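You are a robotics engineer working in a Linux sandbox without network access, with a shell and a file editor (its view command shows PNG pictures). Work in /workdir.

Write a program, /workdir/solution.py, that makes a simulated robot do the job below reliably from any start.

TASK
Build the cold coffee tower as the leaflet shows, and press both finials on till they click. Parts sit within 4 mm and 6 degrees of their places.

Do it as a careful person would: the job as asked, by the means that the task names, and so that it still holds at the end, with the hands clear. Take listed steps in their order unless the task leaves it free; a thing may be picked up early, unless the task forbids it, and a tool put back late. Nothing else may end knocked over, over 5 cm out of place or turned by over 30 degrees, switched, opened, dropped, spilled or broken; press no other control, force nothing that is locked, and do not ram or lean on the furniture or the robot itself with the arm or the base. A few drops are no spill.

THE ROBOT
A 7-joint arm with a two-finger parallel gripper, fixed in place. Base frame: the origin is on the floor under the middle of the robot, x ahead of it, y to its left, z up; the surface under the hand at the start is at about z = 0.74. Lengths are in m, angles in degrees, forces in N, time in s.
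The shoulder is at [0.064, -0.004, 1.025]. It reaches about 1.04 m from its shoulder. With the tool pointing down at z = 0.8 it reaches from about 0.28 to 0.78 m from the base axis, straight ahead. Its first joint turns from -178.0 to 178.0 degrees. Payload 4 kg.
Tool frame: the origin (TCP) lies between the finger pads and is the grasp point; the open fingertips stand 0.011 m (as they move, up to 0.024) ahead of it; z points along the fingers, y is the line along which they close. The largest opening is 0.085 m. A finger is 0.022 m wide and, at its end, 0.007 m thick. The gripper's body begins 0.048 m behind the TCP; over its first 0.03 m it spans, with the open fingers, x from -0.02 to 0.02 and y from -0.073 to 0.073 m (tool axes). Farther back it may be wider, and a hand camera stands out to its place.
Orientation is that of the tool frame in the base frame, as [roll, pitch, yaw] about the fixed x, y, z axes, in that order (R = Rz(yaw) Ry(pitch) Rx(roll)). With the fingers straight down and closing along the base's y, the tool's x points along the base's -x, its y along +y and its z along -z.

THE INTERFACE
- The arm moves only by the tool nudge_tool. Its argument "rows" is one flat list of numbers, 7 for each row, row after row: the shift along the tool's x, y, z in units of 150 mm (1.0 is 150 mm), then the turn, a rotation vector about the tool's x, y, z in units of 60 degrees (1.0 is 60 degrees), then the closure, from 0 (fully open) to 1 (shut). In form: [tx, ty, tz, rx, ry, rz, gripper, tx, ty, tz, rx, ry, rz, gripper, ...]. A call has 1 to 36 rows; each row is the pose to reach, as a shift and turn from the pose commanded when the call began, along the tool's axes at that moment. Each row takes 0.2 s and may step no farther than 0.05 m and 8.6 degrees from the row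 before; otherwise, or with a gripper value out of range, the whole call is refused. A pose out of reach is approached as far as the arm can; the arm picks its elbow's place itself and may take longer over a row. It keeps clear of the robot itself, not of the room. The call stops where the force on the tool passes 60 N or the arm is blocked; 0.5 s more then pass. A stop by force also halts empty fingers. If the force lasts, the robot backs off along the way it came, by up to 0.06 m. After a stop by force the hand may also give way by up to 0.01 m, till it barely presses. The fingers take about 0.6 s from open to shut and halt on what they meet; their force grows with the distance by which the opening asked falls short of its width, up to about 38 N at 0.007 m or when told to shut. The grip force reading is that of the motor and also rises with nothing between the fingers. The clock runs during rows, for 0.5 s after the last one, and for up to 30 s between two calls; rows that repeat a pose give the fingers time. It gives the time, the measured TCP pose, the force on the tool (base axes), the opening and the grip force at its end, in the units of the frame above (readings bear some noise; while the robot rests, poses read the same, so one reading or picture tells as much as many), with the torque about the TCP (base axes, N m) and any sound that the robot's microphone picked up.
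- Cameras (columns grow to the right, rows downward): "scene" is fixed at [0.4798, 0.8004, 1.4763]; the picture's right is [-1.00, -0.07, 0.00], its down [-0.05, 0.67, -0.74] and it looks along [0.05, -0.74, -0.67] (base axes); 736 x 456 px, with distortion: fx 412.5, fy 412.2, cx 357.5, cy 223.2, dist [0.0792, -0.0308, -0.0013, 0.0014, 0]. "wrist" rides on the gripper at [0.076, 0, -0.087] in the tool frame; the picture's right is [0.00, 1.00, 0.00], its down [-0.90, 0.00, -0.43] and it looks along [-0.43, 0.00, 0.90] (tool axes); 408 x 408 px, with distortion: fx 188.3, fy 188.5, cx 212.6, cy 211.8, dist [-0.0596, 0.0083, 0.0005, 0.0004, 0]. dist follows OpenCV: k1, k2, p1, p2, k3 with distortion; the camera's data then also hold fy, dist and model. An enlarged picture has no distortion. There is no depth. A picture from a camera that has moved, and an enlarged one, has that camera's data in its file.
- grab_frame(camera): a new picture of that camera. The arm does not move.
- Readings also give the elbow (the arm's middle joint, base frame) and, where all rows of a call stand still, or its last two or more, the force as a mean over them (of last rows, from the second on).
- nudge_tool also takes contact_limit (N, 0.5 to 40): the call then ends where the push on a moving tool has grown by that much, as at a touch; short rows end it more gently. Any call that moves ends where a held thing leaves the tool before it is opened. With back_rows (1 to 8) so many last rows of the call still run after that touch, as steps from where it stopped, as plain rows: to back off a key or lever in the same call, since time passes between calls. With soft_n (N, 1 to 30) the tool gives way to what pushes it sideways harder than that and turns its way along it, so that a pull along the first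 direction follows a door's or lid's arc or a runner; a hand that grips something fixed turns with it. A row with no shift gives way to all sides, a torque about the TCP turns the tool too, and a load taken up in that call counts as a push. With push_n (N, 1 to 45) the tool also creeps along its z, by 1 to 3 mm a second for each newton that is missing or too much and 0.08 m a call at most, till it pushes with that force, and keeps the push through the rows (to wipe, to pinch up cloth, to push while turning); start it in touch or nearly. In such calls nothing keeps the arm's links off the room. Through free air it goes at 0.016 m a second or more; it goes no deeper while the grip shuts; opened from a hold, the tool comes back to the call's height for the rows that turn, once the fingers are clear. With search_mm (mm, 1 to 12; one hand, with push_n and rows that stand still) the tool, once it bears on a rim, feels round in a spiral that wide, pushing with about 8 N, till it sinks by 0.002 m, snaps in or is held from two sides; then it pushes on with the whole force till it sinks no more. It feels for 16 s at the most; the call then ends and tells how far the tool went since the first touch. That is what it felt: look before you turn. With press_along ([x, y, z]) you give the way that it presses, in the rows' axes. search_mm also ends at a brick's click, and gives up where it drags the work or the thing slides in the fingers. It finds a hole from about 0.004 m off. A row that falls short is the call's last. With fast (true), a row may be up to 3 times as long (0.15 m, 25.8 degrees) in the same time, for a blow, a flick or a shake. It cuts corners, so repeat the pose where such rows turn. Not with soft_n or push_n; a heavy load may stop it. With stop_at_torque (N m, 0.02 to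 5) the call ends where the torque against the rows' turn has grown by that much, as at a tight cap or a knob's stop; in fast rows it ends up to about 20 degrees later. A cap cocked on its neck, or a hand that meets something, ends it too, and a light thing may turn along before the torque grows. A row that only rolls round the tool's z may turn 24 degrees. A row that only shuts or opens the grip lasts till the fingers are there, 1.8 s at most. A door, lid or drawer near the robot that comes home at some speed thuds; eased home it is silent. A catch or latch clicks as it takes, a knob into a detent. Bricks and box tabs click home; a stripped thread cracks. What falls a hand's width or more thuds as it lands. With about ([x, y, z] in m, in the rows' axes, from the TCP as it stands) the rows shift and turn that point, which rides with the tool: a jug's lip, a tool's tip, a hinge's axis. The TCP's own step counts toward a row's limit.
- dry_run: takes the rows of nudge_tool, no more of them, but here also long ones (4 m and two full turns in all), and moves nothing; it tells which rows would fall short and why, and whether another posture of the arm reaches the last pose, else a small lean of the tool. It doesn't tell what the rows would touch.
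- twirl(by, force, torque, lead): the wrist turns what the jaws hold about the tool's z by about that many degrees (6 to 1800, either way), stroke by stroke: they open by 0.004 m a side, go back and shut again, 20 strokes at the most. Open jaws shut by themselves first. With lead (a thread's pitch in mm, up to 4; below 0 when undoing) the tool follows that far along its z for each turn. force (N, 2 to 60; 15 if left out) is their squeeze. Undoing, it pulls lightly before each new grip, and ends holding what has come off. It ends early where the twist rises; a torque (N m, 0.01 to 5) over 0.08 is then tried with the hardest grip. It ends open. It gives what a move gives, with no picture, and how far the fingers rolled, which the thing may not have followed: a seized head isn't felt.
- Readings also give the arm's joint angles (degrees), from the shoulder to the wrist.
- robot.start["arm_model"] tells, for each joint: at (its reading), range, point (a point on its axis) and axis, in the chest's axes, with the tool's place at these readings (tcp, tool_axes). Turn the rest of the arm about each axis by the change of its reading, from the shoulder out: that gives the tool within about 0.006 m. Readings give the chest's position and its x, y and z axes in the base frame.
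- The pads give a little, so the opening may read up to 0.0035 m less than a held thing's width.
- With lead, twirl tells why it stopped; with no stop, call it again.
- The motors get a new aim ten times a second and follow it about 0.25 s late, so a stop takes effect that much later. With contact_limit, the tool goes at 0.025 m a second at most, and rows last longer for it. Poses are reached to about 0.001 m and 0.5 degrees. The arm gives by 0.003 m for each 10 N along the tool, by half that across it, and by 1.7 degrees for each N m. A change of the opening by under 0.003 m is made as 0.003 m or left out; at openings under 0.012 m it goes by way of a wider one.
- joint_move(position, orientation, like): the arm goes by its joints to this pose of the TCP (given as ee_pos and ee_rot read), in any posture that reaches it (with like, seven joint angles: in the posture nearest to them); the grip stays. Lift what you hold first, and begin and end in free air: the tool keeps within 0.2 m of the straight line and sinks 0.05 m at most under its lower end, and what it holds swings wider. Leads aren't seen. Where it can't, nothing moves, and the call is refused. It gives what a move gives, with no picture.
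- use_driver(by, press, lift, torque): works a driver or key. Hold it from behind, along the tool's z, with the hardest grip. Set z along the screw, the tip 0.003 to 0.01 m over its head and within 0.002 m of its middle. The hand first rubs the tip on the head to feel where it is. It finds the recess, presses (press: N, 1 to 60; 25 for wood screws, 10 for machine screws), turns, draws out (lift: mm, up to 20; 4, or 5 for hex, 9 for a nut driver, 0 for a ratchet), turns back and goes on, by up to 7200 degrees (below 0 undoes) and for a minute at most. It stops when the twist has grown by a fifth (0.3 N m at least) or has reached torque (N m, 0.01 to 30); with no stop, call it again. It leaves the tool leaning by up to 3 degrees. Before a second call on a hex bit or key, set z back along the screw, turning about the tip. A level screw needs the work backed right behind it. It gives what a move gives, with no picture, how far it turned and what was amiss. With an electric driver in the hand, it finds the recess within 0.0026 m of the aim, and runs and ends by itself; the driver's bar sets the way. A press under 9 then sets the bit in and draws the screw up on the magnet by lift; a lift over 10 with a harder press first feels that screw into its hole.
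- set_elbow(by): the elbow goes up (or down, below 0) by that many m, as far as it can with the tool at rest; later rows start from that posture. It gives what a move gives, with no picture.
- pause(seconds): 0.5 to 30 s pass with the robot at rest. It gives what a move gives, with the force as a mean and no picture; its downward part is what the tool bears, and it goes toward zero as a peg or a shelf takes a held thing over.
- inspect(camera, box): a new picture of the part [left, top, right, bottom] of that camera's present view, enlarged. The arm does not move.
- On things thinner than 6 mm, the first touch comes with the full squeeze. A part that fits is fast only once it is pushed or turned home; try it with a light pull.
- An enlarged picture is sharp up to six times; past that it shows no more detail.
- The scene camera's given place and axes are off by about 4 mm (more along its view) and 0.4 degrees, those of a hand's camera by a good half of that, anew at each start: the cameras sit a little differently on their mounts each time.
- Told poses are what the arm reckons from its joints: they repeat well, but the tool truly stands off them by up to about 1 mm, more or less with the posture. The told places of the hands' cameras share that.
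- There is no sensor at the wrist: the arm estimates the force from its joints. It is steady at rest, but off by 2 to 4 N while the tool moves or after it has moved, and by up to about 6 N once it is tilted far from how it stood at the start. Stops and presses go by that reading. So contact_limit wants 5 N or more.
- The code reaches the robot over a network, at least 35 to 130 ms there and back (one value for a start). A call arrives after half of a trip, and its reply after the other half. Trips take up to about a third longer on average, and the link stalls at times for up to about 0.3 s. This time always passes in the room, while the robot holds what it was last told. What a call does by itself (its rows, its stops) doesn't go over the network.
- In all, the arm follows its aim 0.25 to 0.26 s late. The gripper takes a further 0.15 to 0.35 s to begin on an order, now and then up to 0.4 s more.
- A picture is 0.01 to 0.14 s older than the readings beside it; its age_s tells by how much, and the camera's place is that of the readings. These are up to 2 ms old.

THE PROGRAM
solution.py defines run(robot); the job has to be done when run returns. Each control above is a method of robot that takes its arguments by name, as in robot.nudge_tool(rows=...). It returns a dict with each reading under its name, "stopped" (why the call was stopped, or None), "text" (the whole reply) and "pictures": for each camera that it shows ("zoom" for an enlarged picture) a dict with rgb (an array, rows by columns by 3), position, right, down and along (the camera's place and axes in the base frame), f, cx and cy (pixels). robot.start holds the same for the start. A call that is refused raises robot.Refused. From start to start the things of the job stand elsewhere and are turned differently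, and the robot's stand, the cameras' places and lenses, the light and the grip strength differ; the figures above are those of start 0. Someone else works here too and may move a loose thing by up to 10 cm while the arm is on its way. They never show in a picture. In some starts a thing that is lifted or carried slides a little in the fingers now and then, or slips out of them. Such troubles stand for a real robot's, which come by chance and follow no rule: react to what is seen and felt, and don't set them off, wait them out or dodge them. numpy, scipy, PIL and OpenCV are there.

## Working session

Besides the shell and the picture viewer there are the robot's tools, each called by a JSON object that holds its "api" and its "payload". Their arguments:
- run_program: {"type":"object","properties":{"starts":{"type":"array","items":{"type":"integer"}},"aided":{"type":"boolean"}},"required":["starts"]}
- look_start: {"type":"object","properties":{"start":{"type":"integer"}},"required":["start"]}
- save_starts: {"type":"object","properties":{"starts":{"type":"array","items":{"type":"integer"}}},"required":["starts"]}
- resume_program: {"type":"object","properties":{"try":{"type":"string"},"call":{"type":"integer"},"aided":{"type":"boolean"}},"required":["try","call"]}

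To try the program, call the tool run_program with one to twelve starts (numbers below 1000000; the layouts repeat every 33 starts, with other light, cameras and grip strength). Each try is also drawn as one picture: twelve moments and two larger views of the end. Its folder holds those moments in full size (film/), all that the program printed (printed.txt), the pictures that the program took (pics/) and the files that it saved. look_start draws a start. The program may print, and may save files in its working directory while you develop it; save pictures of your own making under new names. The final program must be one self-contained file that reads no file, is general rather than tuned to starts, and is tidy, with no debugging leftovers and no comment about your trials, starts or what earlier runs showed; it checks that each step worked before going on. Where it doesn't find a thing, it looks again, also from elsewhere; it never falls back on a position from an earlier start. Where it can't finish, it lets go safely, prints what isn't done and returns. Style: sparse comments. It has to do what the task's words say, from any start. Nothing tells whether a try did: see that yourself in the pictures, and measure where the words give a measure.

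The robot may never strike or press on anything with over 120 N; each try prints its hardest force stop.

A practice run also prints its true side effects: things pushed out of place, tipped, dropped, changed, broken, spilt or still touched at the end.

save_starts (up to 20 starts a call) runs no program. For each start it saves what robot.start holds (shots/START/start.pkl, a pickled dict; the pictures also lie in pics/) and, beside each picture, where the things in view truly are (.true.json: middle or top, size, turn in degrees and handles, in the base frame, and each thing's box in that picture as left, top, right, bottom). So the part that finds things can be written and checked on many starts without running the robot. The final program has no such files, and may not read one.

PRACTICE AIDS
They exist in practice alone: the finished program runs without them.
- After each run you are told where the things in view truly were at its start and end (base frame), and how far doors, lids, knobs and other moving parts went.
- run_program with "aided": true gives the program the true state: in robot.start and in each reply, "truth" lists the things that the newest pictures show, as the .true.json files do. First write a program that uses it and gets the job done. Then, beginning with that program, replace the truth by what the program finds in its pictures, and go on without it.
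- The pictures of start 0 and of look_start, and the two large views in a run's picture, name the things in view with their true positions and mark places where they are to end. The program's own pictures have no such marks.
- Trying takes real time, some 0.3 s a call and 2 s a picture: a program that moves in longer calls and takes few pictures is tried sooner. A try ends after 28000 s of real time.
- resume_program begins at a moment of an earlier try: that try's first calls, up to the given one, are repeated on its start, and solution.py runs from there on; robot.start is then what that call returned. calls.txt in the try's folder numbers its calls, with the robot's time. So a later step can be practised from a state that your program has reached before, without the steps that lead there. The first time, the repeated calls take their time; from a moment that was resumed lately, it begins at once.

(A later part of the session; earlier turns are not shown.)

View /workdir/pics/a.png

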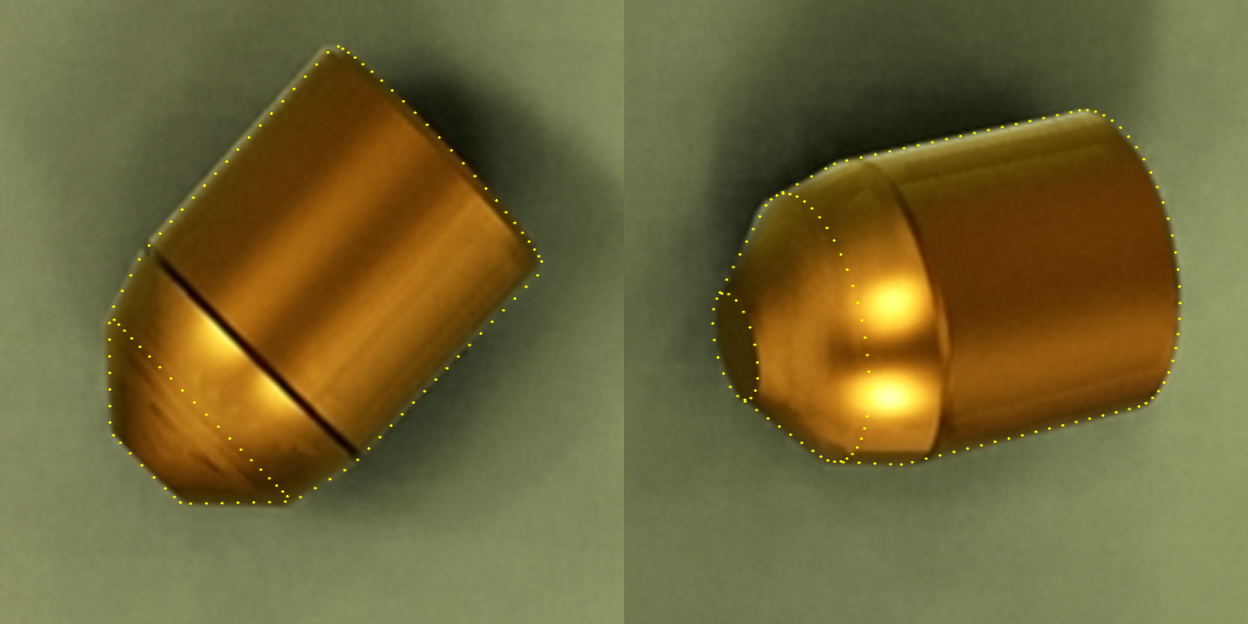

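```bash
cd /workdir; wc -l dev/m*.py; cat dev/m7_move.py
```

```text
    76 dev/m0_head.py
   130 dev/m1_solids.py
    74 dev/m2_parts.py
   112 dev/m3_fit.py
    43 dev/m4_colour.py
   319 dev/m4_find.py
    82 dev/m5_arm.py
   312 dev/m6_plan.py
   103 dev/m7_move.py
   674 dev/m8_job.py
    62 dev/m9_dev.py
    20 dev/mk_sets.py
  2007 total
# ---------------------------------------------------------------- moving

class Trouble(Exception):
    """Something didn't go as planned."""


class Stuck(Exception):
    """The job can't be finished."""


class Arm:
    """`pose` is the tool's pose as measured; `aim` is the one commanded, from which rows are reckoned."""

    def __init__(self, robot):
        self.robot, self.kinematics = robot, Kinematics(robot.start)
        self.lens = robot.start['pictures']['wrist']
        self.opening, self.clicked = OPEN, False
        self.note(robot.start)

    def note(self, reading):
        self.pose = self.aim = reading_pose(reading)
        self.joints = np.radians(reading['joint angles'])
        self.gap, self.stopped = reading['finger_gap'], reading['stopped']
        self.clicked |= any(sound in reading['text'].partition('heard:')[2] for sound in ('snap', 'click'))
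        self.force = np.array(reading['ft_force']); D.reading(reading)  #D

    @property
    def q(self):
        """The joint angles at which the model's tool stands where the true one does."""
        q, ok = self.kinematics.solve(self.pose[None], self.joints)
        return q[0] if ok[0] else self.joints

    def is_off(self, P, distance, degrees):
        return np.greater(apart(self.pose, P), (distance, degrees)).any()

    def call(self, control, goal, **arguments):
        try:
            self.note(control(**arguments))
        except self.robot.Refused as refusal:
            raise Trouble(f'a move was refused: {refusal}') from None
        if not self.stopped and 'contact_limit' in arguments:
            self.aim = goal
        elif not self.stopped and not self.is_off(goal, 1.3 * MM, 0.7):
            self.aim = goal @ twist(0.4 * untwist(inv(goal) @ self.pose))
        D.sent(self, goal, arguments)  #D

    def send(self, poses, **options):
        rows = []
        for P in poses:
            x = untwist(inv(self.aim) @ P)
            rows += [*x[:3] / 0.15, *np.degrees(x[3:]) / 60, 1 - min(self.opening / OPEN, 1)]
        self.call(self.robot.nudge_tool, poses[-1], rows=[float(v) for v in rows], **options)

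    def check_arrival(self, P):
        if self.stopped or self.is_off(P, 4.5 * MM, 1.3):
            raise Trouble(self.stopped or 'the arm fell short')

    def move(self, *poses, step=0.045):
        """Goes straight from pose to pose."""
        rows = []
        for P in poses:
            rows += spaced([rows[-1] if rows else self.aim, P], step)
        for i in range(0, len(rows), 36):
            self.send(rows[i:i + 36])
            self.check_arrival(rows[i:i + 36][-1])

    def swing(self, q, T=None):
        """Moves the joints evenly to the posture q, with the tool ending at T. Unlike rows, this keeps the elbow in hand."""
        path = self.kinematics.forward(np.linspace(self.q, q, 9))[0]
        places, T = path[:, :3, 3], path[-1] if T is None else T
        stray = np.linalg.norm(places - np.linspace(places[0], places[-1], 9), axis=1).max()
        if stray > 0.15 or places[:, 2].min() < places[[0, -1], 2].min() - 0.035:
            self.swing((self.q + q) / 2)
            return self.swing(q, T)
        self.call(self.robot.joint_move, T, position=T[:3, 3].tolist(), like=np.degrees(q).tolist(),
                  orientation=Rotation.from_matrix(T[:3, :3]).as_euler('xyz', degrees=True).tolist())
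        self.check_arrival(T)

    def feel(self, P, limit=8, step=3 * MM):
        """Goes slowly to P, or until something is touched."""
        self.send(spaced([self.aim, P], max(step, apart(self.aim, P)[0] / 30))[:36], contact_limit=limit)

    def grip(self, opening):
        self.opening = opening
        self.send([self.aim])

    def picture(self, box):
        reading = self.robot.inspect(camera='wrist', box=[int(v) for v in box])
        D.truth(reading)  #D
        return reading['pictures']['zoom']

    def box_for(self, points, margin):
        """The part of the hand camera's view that takes in the points, with a margin (m) round them."""
        p = carry(inv(self.pose @ MOUNT), points)
        x = (p[:, :2] / np.maximum(p[:, 2:], 0.02)).clip(-1.3, 1.3)
        u = x * (1 + self.lens['dist'][0] * (x ** 2).sum(1, keepdims=True)) * self.lens['f'] + [self.lens['cx'], self.lens['cy']]
        size = self.lens['rgb'].shape[0]
        low, high = u.min(0).clip(0, size), u.max(0).clip(0, size)
        half = int(np.clip((high - low).max() / 2 + margin * self.lens['f'] / max(p[:, 2].mean(), 0.05), 36, size / 2))
        middle = ((low + high) / 2).clip(half, size - half).astype(int)
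        return [*(middle - half), *(middle + half)]
```

```bash
cd /workdir; sed -n 1,420p dev/m8_job.py
```

```text
# ---------------------------------------------------------------- the job

# The leaflet's steps: the part, its place along the base, its foot's height, and how deep it goes in (mm).
Step = namedtuple('Step', 'kind x z depth')
STEPS = [Step(*s) for s in (
    ('base', 0, 0, 0), ('carafe', 0, 22, 3), ('medium post', -PIN_X, 22, 18), ('medium post', PIN_X, 22, 18),
    ('shelf', 0, 112, 30), ('funnel', 0, 98, 26), ('short post', -PIN_X, 124, 18), ('short post', PIN_X, 124, 18),
    ('shelf', 0, 174, 30), ('beaker', 0, 171, 15), ('basket', 0, 203, 45), ('disc', 0, 254, 6),
    ('long post', -PIN_X, 186, 18), ('long post', PIN_X, 186, 18), ('shelf', 0, 301, 30),
    ('finial', -PIN_X, 313, 18), ('finial', PIN_X, 313, 18), ('valve', 0, 287, 26), ('flask', 0, 321, 14),
    ('lid', 0, 394, 7))]
HOVER = 0.025
PRESENT = 0.17
SURVEY_BOX, FINGER_BOX, WHOLE_BOX = (92, 20, 332, 260), (112, 170, 312, 370), (0, 0, 408, 408)


def stations(side):
    ys = np.linspace(0.5, -0.5, 6) * (1 if side > 0 else -1)
    return ([gaze([0.4, y, 1.15], -EZ, turn(EZ, 55) @ [0.4, y, 0]) for y in ys]
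            + [gaze([0.63 - 0.1 * abs(y), y, 1.15], [0.05, 0, -1], turn(EZ, -30) @ [0.6, y, 0]) for y in ys[::-1]])


def supports(step):
    """The steps whose parts the step's part goes onto."""
    before = STEPS[:STEPS.index(step)]
    if step.kind == 'shelf':
        return before[-2:]
    return [s for s in before if s.x == step.x or s.kind == 'base'][-1:]


def rested(thing, others):
    """The thing set exactly upright and onto its footing, where it is nearly so."""
    middle = thing.middle
    if thing.tilt < 4:
        thing = Thing(thing.kind, frame(swing(thing.T[:3, 2], EZ), middle) @ shifted(thing.T, -middle))
    if thing.kind != 'leaflet':
        floor = footing(thing.kind, 0 if thing.tilt < 4 else 90, middle[None, :2], others)[0]
        drop = carry(thing.T, cloud(thing.kind))[:, 2].min() - floor
        if abs(drop) < 3 * MM:
            thing = Thing(thing.kind, shifted(thing.T, -EZ * drop))
    return thing


class Job:
    """`ghosts` are parts at the places where they were last known; `fast` are the finials that have clicked."""

    def __init__(self, robot):
        self.arm = Arm(robot)
        self.error, self.tint, self.table = np.eye(4), None, None
        self.loose, self.tower, self.held = [], {}, None
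        self.ghosts, self.studied, self.vetted, self.fast = [], [], [], set()
        self.tower_in_doubt = False

    @property
    def things(self):
        return [*self.tower.values(), *self.loose]

    @property
    def load(self):
        return self.held.points[::3] if self.held else np.zeros((0, 3))

    def others(self, thing):
        return [t for t in self.things if t is not thing]

    def room(self, without=None):
        return Room(self.arm.kinematics, self.others(without) + self.ghosts)

    def missing(self):
        kinds = [t.kind for t in self.things + [self.held] if t]
        return [k for k in SOLIDS for _ in range(COUNT[k] - kinds.count(k))]

    def undone(self):
        return [s for s in STEPS if s not in self.tower or (s.kind == 'finial' and s not in self.fast)]

    def travel(self, T, q):
        """Goes to T by a clear way; tells whether there was one."""
        arm = self.arm
        way = self.room().route(arm.pose, arm.q, T, q, max(arm.gap, arm.opening), self.held)
        if way is None:
            return False
        out, postures, into = way
        if out is not arm.pose:
            arm.move(out)
        for posture in postures[:-1]:
            arm.swing(posture)
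        arm.swing(postures[-1], into)
        if into is not T:
            arm.move(T)
        elif not self.held and abs(arm.gap - arm.opening) > 3 * MM:
            arm.grip(arm.opening)
        self.check_hold()
        return True

    def has_slipped_out(self):
        return self.held and (self.arm.gap < width_of(self.held.kind) - 5 * MM or 'left the tool' in (self.arm.stopped or ''))

    def check_hold(self):
        if self.has_slipped_out():
            raise Trouble(f'the {self.held.kind} slipped out')

    # ------------------------------------------------------------ looking

    def look(self, box):
        view = View(self.arm.picture(box), self.error, self.arm.gap, self.tint, self.held)
        self.tint = view.tint
        D.view(view, self)  #D
        return view

    def survey(self):
        arm = self.arm
        arm.move(shifted(arm.pose, EZ * max(0, 1.05 - arm.pose[2, 3])))
        poses = np.array(stations(arm.pose[1, 3]))
        views, fingers = [], []
        for T, q in zip(poses, arm.kinematics.solve(poses)[0]):
            if self.travel(T, q):
                views.append(self.look(SURVEY_BOX))
                if len(views) == 3:
                    fingers.append(self.look(FINGER_BOX))
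        self.table = table_top(views)
        boards = find(views, self.table, [], [k for k in self.missing() if k in BOARDS])
        self.error = calibrate(views, [b for b in boards if b.kind != 'leaflet'], fingers)
        self.take_note(boards)
        self.take_note(find(views, self.table, self.things, self.missing()))
        D.log('survey', untwist(self.error).round(4), self.missing())  #D

    def take_note(self, found):
        for thing in found:
            D.log('  found', thing.kind, thing.middle.round(3), round(thing.tilt), *getattr(thing, 'stats', ()), quiet=len(found) > 5)  #D
            thing = rested(thing, self.things)
            ghosts = [g for g in self.ghosts if g.kind == thing.kind]
            if ghosts:
                self.ghosts.remove(min(ghosts, key=lambda g: np.linalg.norm(g.middle - thing.middle)))
            if thing.kind == 'base':
                self.tower = {STEPS[0]: thing}
            else:
                self.loose.append(thing)

    def lose(self, thing):
        self.loose.remove(thing)
        self.ghosts.append(thing)

    def drop_absent(self, views):
        """Gives up the loose parts in whose places the views show bare table; tells whether there were any."""
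        canvases, absent = [Canvas(v, self.table, self.things) for v in views], False
        for part in [t for t in self.loose if t.kind in BANDS]:
            bare = np.concatenate([c.bareness(part) for c in canvases])
            if len(bare) > 80 and bare.mean() > 2:
                D.log('  absent', part.kind, part.middle.round(3), bare.mean().round(2), len(bare))  #D
                self.lose(part)
                absent = True
        return absent

    def presence(self, thing, views):
        """How well the views bear the thing out, by its edges and its colours; None if they hardly show it."""
        gain, _, count = worth(thing, [Canvas(v, self.table, self.others(thing)) for v in views])
        support = refine(thing, views, self.things, [MM, MM, 0.3 * MM, 0.005, 0.005, 0.01], 2 * MM)[1]
        D.log(f'  presence {thing.kind} s{support:.2f} g{gain / max(count, 1):.1f} n{count:.0f}', D.off(thing), quiet=support + 0.06 * gain / max(count, 1) > 0.25)  #D
        return support + 0.06 * gain / count if count > 150 else None

    def view_anew(self, spot, radius, earlier):
        """Goes where the spot can be seen, away from the earlier views, and takes a picture of it; or None."""
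        distance = 0.2 + radius
        ways = np.vstack([[EZ]] + [unit(ring(8) * slope + EZ) for slope in (0.3, 0.7, 1.3)])
        marks = spot + ring(8) * min(radius, 0.05) / 2
        cost = []
        for way in ways:
            eye = spot + way * distance
            blocked = np.any([cast(t.solids, t.T, eye, unit(marks - eye))[0] < distance - 0.03 for t in self.things], 0)
            near = sum(max(0, 1 - angle(way, v.T[:3, 3] - spot) / 35) for v in earlier)
            cost += [4 * np.mean(blocked) + 4 * near + 2 * (1 - way[2])] * 8
        poses = np.array([gaze(spot + way * distance, -way, heading) for way in ways for heading in ring(8)])
        room = self.room()
        q, strain = room.postures(poses)
        cost = cost + strain + 0.3 * np.abs(q - self.arm.joints).max(1)
        order = np.argsort(cost)[:min(40, np.isfinite(cost).sum())]
        if len(order):
            clear, high = room.clearances(q[order], OPEN, self.load)
            for i in order[(clear > 0.025) & (high > 0.06)][:4]:
                if self.travel(poses[i], q[i]):
                    return self.look(self.arm.box_for(spot[None], radius))
        return None

    def seek(self, spot, radius):
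        """Looks round a spot from several sides for what is missing."""
        D.log(' seek', self.missing(), spot.round(3), radius)  #D
        views = []
        allowed = np.linalg.norm(np.indices(CELLS).transpose(1, 2, 0) * CELL + CORNER - spot[:2], axis=2) < 1.3 * radius
        for _ in range(3):
            view = self.view_anew(spot, radius, views)
            if view is None:
                break
            views.append(view)
            if len(views) > 1:
                self.drop_absent(views)
                found = find(views, self.table, self.things, self.missing(), allowed)
                self.take_note(found)
                if found:
                    break

    def search(self):
        """Looks for the missing parts: where they last were, and then all over the table."""
        for ghost in list(self.ghosts):
            if ghost in self.ghosts:
                self.seek(np.r_[ghost.middle[:2], TABLE + 0.02], 0.16)
        if any(k in BANDS or k == 'base' for k in self.missing()):
            D.log(' search all', self.missing())  #D
            ys = np.linspace(0.5, -0.5, 6) * np.sign(self.arm.pose[1, 3] + 1e-9)
            spots = [(0.36, y, TABLE) for y in ys] + [(0.66, y, TABLE) for y in ys[::-1]]
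            views = [v for spot in spots if (v := self.view_anew(np.array(spot), 0.22, []))]
            self.drop_absent(views)
            self.take_note(find(views, self.table, self.things, self.missing()))
        self.ghosts = []

    def study(self, part):
        """Takes a close look at a part that doesn't stand upright."""
        self.lose(part)
        known = list(self.loose)
        self.seek(part.middle, np.linalg.norm(BOUNDS[part.kind][1] - BOUNDS[part.kind][0]) / 2 + 0.02)
        self.studied += [t for t in self.loose if t not in known]

    def relocate(self, part, views, reach):
        """Corrects the part's pose by the views, the last of which has to bear it out."""
        spread = [reach, reach] + ([1e-5, 1e-4, 1e-4, 0.05] if part.tilt < 1 else [0.2 * MM, 0.03, 0.03, 0.08])
        thing, support = refine(part, views, self.others(part), spread, reach)
        D.log(f'  relocate {part.kind} s{support:.2f}', ((thing.middle - part.middle) / MM).round(1), f'{apart(thing.T, part.T)[1]:.1f}deg', D.off(thing))  #D
        part.T = thing.T
        presence = self.presence(part, views[-1:])
        if presence is not None and presence < PRESENT + (0.1 if part.kind == 'shelf' else 0):
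            self.lose(part)
            raise Trouble(f'the {part.kind} is not where it was')

    def fit_grip(self, view):
        """Finds how the held part sits in the fingers now."""
        held, to_camera = self.held, inv(MOUNT @ self.error)
        screens = hand_screens(view)[:1]

        def fit(start, slack, reach):
            T = twist(start) @ held.T
            spread = [slack, 0.3 * MM, slack, 0.004, 15 * slack, 0.004]
            x, [(support, n)] = fit_edges([(view, held.solids, lambda x: to_camera @ twist(x) @ T, screens)], spread, reach)
            return support * n / (n + 30), twist(x) @ T

        support, T = fit(np.zeros(6), 0.5 * MM, 1.5 * MM)
        slipped = max((fit([x * MM, 0, z * MM, 0, np.radians(a), 0], 4 * MM, 3 * MM)
                       for x, z in ((0, 0), (0, 6), (6, 0), (-6, 0)) for a in (0, 7, -7)), key=lambda f: f[0])
        D.log(f'  grip s{support:.2f}', D.tw(T @ inv(held.T)), f'free s{slipped[0]:.2f}', D.tw(slipped[1] @ inv(held.T)), D.off(Thing(held.kind, view.tool @ T)))  #D
        if slipped[0] > 1.15 * support + 0.02:
            support, T = slipped
        self.held = view.held = Thing(held.kind, T)
        return support

    def fit_tower(self, views, focus, play):
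        """Lays the tower on the views: as a whole, and the parts in focus each with some play of its own.
        Returns how well it is borne out."""
        parts = [self.tower[s] for s in focus]
        centre = parts[0].middle
        near = sorted((t for t in self.tower.values() if t not in parts), key=lambda t: cKDTree(t.points).query(centre)[0])

        def pose(thing, x):
            own = x[4 + 2 * parts.index(thing):][:2] if thing in parts else (0, 0)
            return frame(turn(EZ, np.degrees(x[3])), centre + x[:3]) @ shifted(thing.T, np.r_[own, 0] - centre)

        seen = [(v, t) for v in views for t in parts + near[:5] if shows(v, t)]
        x, support = fit_edges([(v, t.solids, lambda x, v=v, t=t: inv(v.T) @ pose(t, x), screens_for(t, v, self.things))
                                for v, t in seen], [1.5 * MM, 1.5 * MM, 0.5 * MM, 0.01] + [play] * 2 * len(parts), 2.5 * MM)
        D.log('  tower', D.tw(x[:4]), (x[4:] / MM).round(1), ' '.join(f'{t.kind[:4]}{s:.2f}/{n}' for (_, t), (s, n) in zip(seen, support)))  #D
        overall = sum(s * n for s, n in support) / (1 + sum(n for _, n in support))
        x[2] = 0
        for thing in self.tower.values() if overall > 0.15 else ():
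            thing.T = pose(thing, x)
        return overall

    # ------------------------------------------------------------ handling

    def seat(self, step):
        """Where the step's part belongs, on the parts below it as they stand."""
        base = self.tower[STEPS[0]].T
        below = np.array([(self.tower[s].T if s in self.tower else self.seat(s))[:3, 3] for s in supports(step)])
        T = base @ frame(p=[step.x * MM, 0, step.z * MM])
        if step.x == 0 or supports(step) != STEPS[:1]:
            T[:2, 3] = below[:, :2].mean(0)
        if step.kind == 'shelf':
            T[:3, :3] = swing(T[:3, 0], (below[1] - below[0]) * [1, 1, 0]) @ T[:3, :3]
        return T

    def plan_for(self, part, step, bound=np.inf, without=None):
        """The best way to take the part for the step, with the tower as it will then stand."""
        before, after = STEPS[:STEPS.index(step)], STEPS[STEPS.index(step):]
        used = {s.kind for s in before} - {s.kind for s in after}
        things = [t for t in self.others(without or part) + self.ghosts if t not in self.loose or t.kind not in used]
        room = Room(self.arm.kinematics, things + [Thing(s.kind, self.seat(s)) for s in before if s not in self.tower])
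        ledge = {'shelf': -np.inf, 'finial': 2 * MM}.get(step.kind, 0 if step.x else step.depth * MM)
        return plan_pick(room, part, [self.seat(step)], self.arm.joints, step.depth * MM + HOVER, ledge, bound)

    def stand_off(self, T, q):
        """The poses back along the tool's axis that the arm can reach, farthest first, with their joint angles."""
        poses = np.array([backed(T, d) for d in (STAND_OFF, 0.06, 0.035)])
        qs, ok = self.arm.kinematics.solve(poses, q)
        ok &= self.room().self_clearance(poses) > 0.01
        ok[-1] = True
        return list(zip(poses[ok], qs[ok]))

    def take(self, plan):
        arm, part = self.arm, plan.part
        grasp = inv(part.T) @ plan.pose
        D.log(f' take {part.kind} c{plan.cost:.1f} lean {angle(grasp[:3, 2], -EZ) * np.sign(grasp[2, 0]):.0f}', (grasp[:3, 3] / MM).round(), 'q', np.degrees(plan.q).round())  #D
        arm.opening = plan.opening
        if not any(self.travel(T, q) for T, q in self.stand_off(plan.pose, plan.q)):
            raise Trouble(f'no clear way to the {part.kind}')
        away = arm.pose
        views = [self.look(WHOLE_BOX)]
        if self.drop_absent(views):
            raise Trouble('something has been moved')
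        self.relocate(part, views, 5 * MM)
        try:
            arm.move(backed(part.T @ grasp, 0.035))
            self.relocate(part, views + [self.look(arm.box_for(part.points, 0.008))], 2.5 * MM)
            pick = part.T @ grasp
            if self.room(part).access(pick, part)[0] <= 0:
                raise Trouble(f'no room round the {part.kind}')
            arm.move(backed(pick, 0.033))
            arm.feel(pick, step=5 * MM)
            if arm.is_off(pick, 4 * MM, 3):
                self.lose(part)
                raise Trouble(f'the hand met something at the {part.kind}')
            arm.grip(0)
            D.log('  gap', arm.gap, D.tw(inv(pick) @ arm.pose), quiet=True)  #D
            if abs(arm.gap - width_of(part.kind)) > 3.5 * MM:
                self.lose(part)
                raise Trouble(f'the fingers missed the {part.kind}')
        except Trouble:
            arm.grip(plan.opening)
            arm.move(away, step=0.015)
            raise
        self.loose.remove(part)
        self.held = Thing(part.kind, inv(grasp))
        arm.move(shifted(pick, EZ * LIFT), step=0.012)
        self.check_hold()
        self.draw_in()

    def draw_in(self):
        """Brings a part that was lifted near the table's edge farther over the table while it is still low."""
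        arm, room = self.arm, self.room()
        inside = ndimage.distance_transform_edt(self.table) * CELL

        def margin(shift):
            cell = (carry(arm.pose, self.held.middle)[:2] + shift[:2] - CORNER) / CELL
            return min(0.15, inside[tuple(np.clip(cell, 0, np.subtract(CELLS, 1)).astype(int))])

        shifts = [u * d for d in (0.05, 0.08, 0.11) for u in ring(12) if margin(u * d) > margin(0 * u) + 0.035]
        for shift in sorted(shifts, key=lambda s: -margin(s)):
            q, ok = arm.kinematics.solve(np.array([shifted(arm.pose, shift * t) for t in np.linspace(0, 1, 9)]), arm.joints)
            clear = room.clearances(q, arm.gap, self.load)[0]
            if ok.all() and clear.min() > min(clear[0] - MM, 0.015):
                D.log('  draw in', shift.round(2), margin(0 * shift).round(2))  #D
                arm.move(shifted(arm.pose, shift), step=0.025)
                return self.check_hold()

    def lookouts(self, hover, q, marks):
        """Poses at and beside hover from which the marks show past the hand and its load, best first."""
        poses = np.array([hover] + [shifted(hover, u * 0.042) for u in ring(8) @ swing(EX, hover[:3, 1] * [1, 1, 0]).T])
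        qs, ok = self.arm.kinematics.solve(poses, q)
        clear = self.room().clearances(qs, self.arm.gap, self.load)[0]
        ok &= clear > min(clear[0], 0.012) - MM
        ok[0] = True
        seen = []
        for T in poses:
            eye = (T @ MOUNT)[:3, 3]
            screens = (hand_solids(self.arm.gap), T), (self.held.solids, T @ self.held.T)
            free = np.all([np.isinf(cast(*s, eye, unit(marks - eye))[0]) for s in screens], 0)
            seen.append(np.mean(free & (unit(marks - eye) @ (T @ MOUNT)[:3, 2] > 0.75)))
        seen[0] += 0.2
        return [(poses[i], qs[i]) for i in np.argsort(seen)[::-1] if ok[i]]

    def sight(self, step):
        """Brings the held part over its place and measures both; returns the plan and the part's goal."""
        arm, rise = self.arm, step.depth * MM + HOVER
        entry = self.seat(step)[:3, 3] + EZ * step.depth * MM
        marks = np.vstack([self.tower[s].points for s in supports(step)])
        marks = marks[(marks[:, 2] > entry[2] - 0.025)
                      & (np.linalg.norm(marks - entry, axis=1) < (0.09 if step.kind == 'shelf' else 0.04))]
        for plan in plan_place(self.room(), self.held, [self.seat(step)], arm.joints, rise)[:4]:
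            if any(self.travel(T, q) for T, q in self.lookouts(shifted(plan.pose, EZ * rise), plan.q, marks)[:2]):
                break
        else:
            raise Trouble(f'no way to set the {step.kind} in its place')
        D.log(f' put c{plan.cost:.1f}', 'q', np.degrees(plan.q).round())  #D
        spin = inv(self.seat(step)) @ plan.part.T
        view = self.look(arm.box_for(np.vstack([marks, carry(arm.pose, self.held.points)]), 0.012))
        self.fit_grip(view)
        if self.fit_tower([view], supports(step), 0.4 * MM) < 0.18:
            self.tower_in_doubt = True
            raise Trouble('the tower is not as it was')
        return plan, self.seat(step) @ spin

    def put_on(self, step):
        """Sets the held part at its place on the tower, trying a little to each side if it doesn't go in."""
        arm, depth = self.arm, step.depth * MM
        arm.clicked = False
        for offset in np.array([0 * EX, 0 * EX, EX, -EX, EY, -EY]) * 1.8 * MM:
            plan, goal = self.sight(step)
            goal = shifted(goal, swing(EY, plan.pose[:3, 1] * [1, 1, 0]) @ offset)
            place = goal @ inv(self.held.T)
            if self.room().access(place, Thing(step.kind, goal))[0] <= 0:
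                continue
            hover = shifted(place, EZ * (depth + HOVER))
            arm.move(hover, shifted(place, EZ * (depth + 6 * MM)), step=0.025)
            for limit in (8, 13):
                if arm.pose[2, 3] > place[2, 3] + (8 if step.kind == 'finial' else 2.5) * MM:
                    arm.feel(shifted(place, -EZ * 2 * MM), limit)
                    self.check_hold()
                    D.log('  inserted', ((arm.pose[:3, 3] - place[:3, 3]) / MM).round(1), arm.force, arm.stopped and 'touch')  #D
            if arm.pose[2, 3] <= place[2, 3] + (8 if step.kind == 'finial' else 2.5) * MM:
                self.tower[step] = Thing(step.kind, goal)
                if step.kind == 'finial':
                    if not (SKIP_PRESS and step.x < 0): self.press_held(step, place)  #D
                    if 0:  #D
                     self.press_held(step, place)
                return self.let_go(plan.opening)
            arm.move(hover, step=0.01)
```

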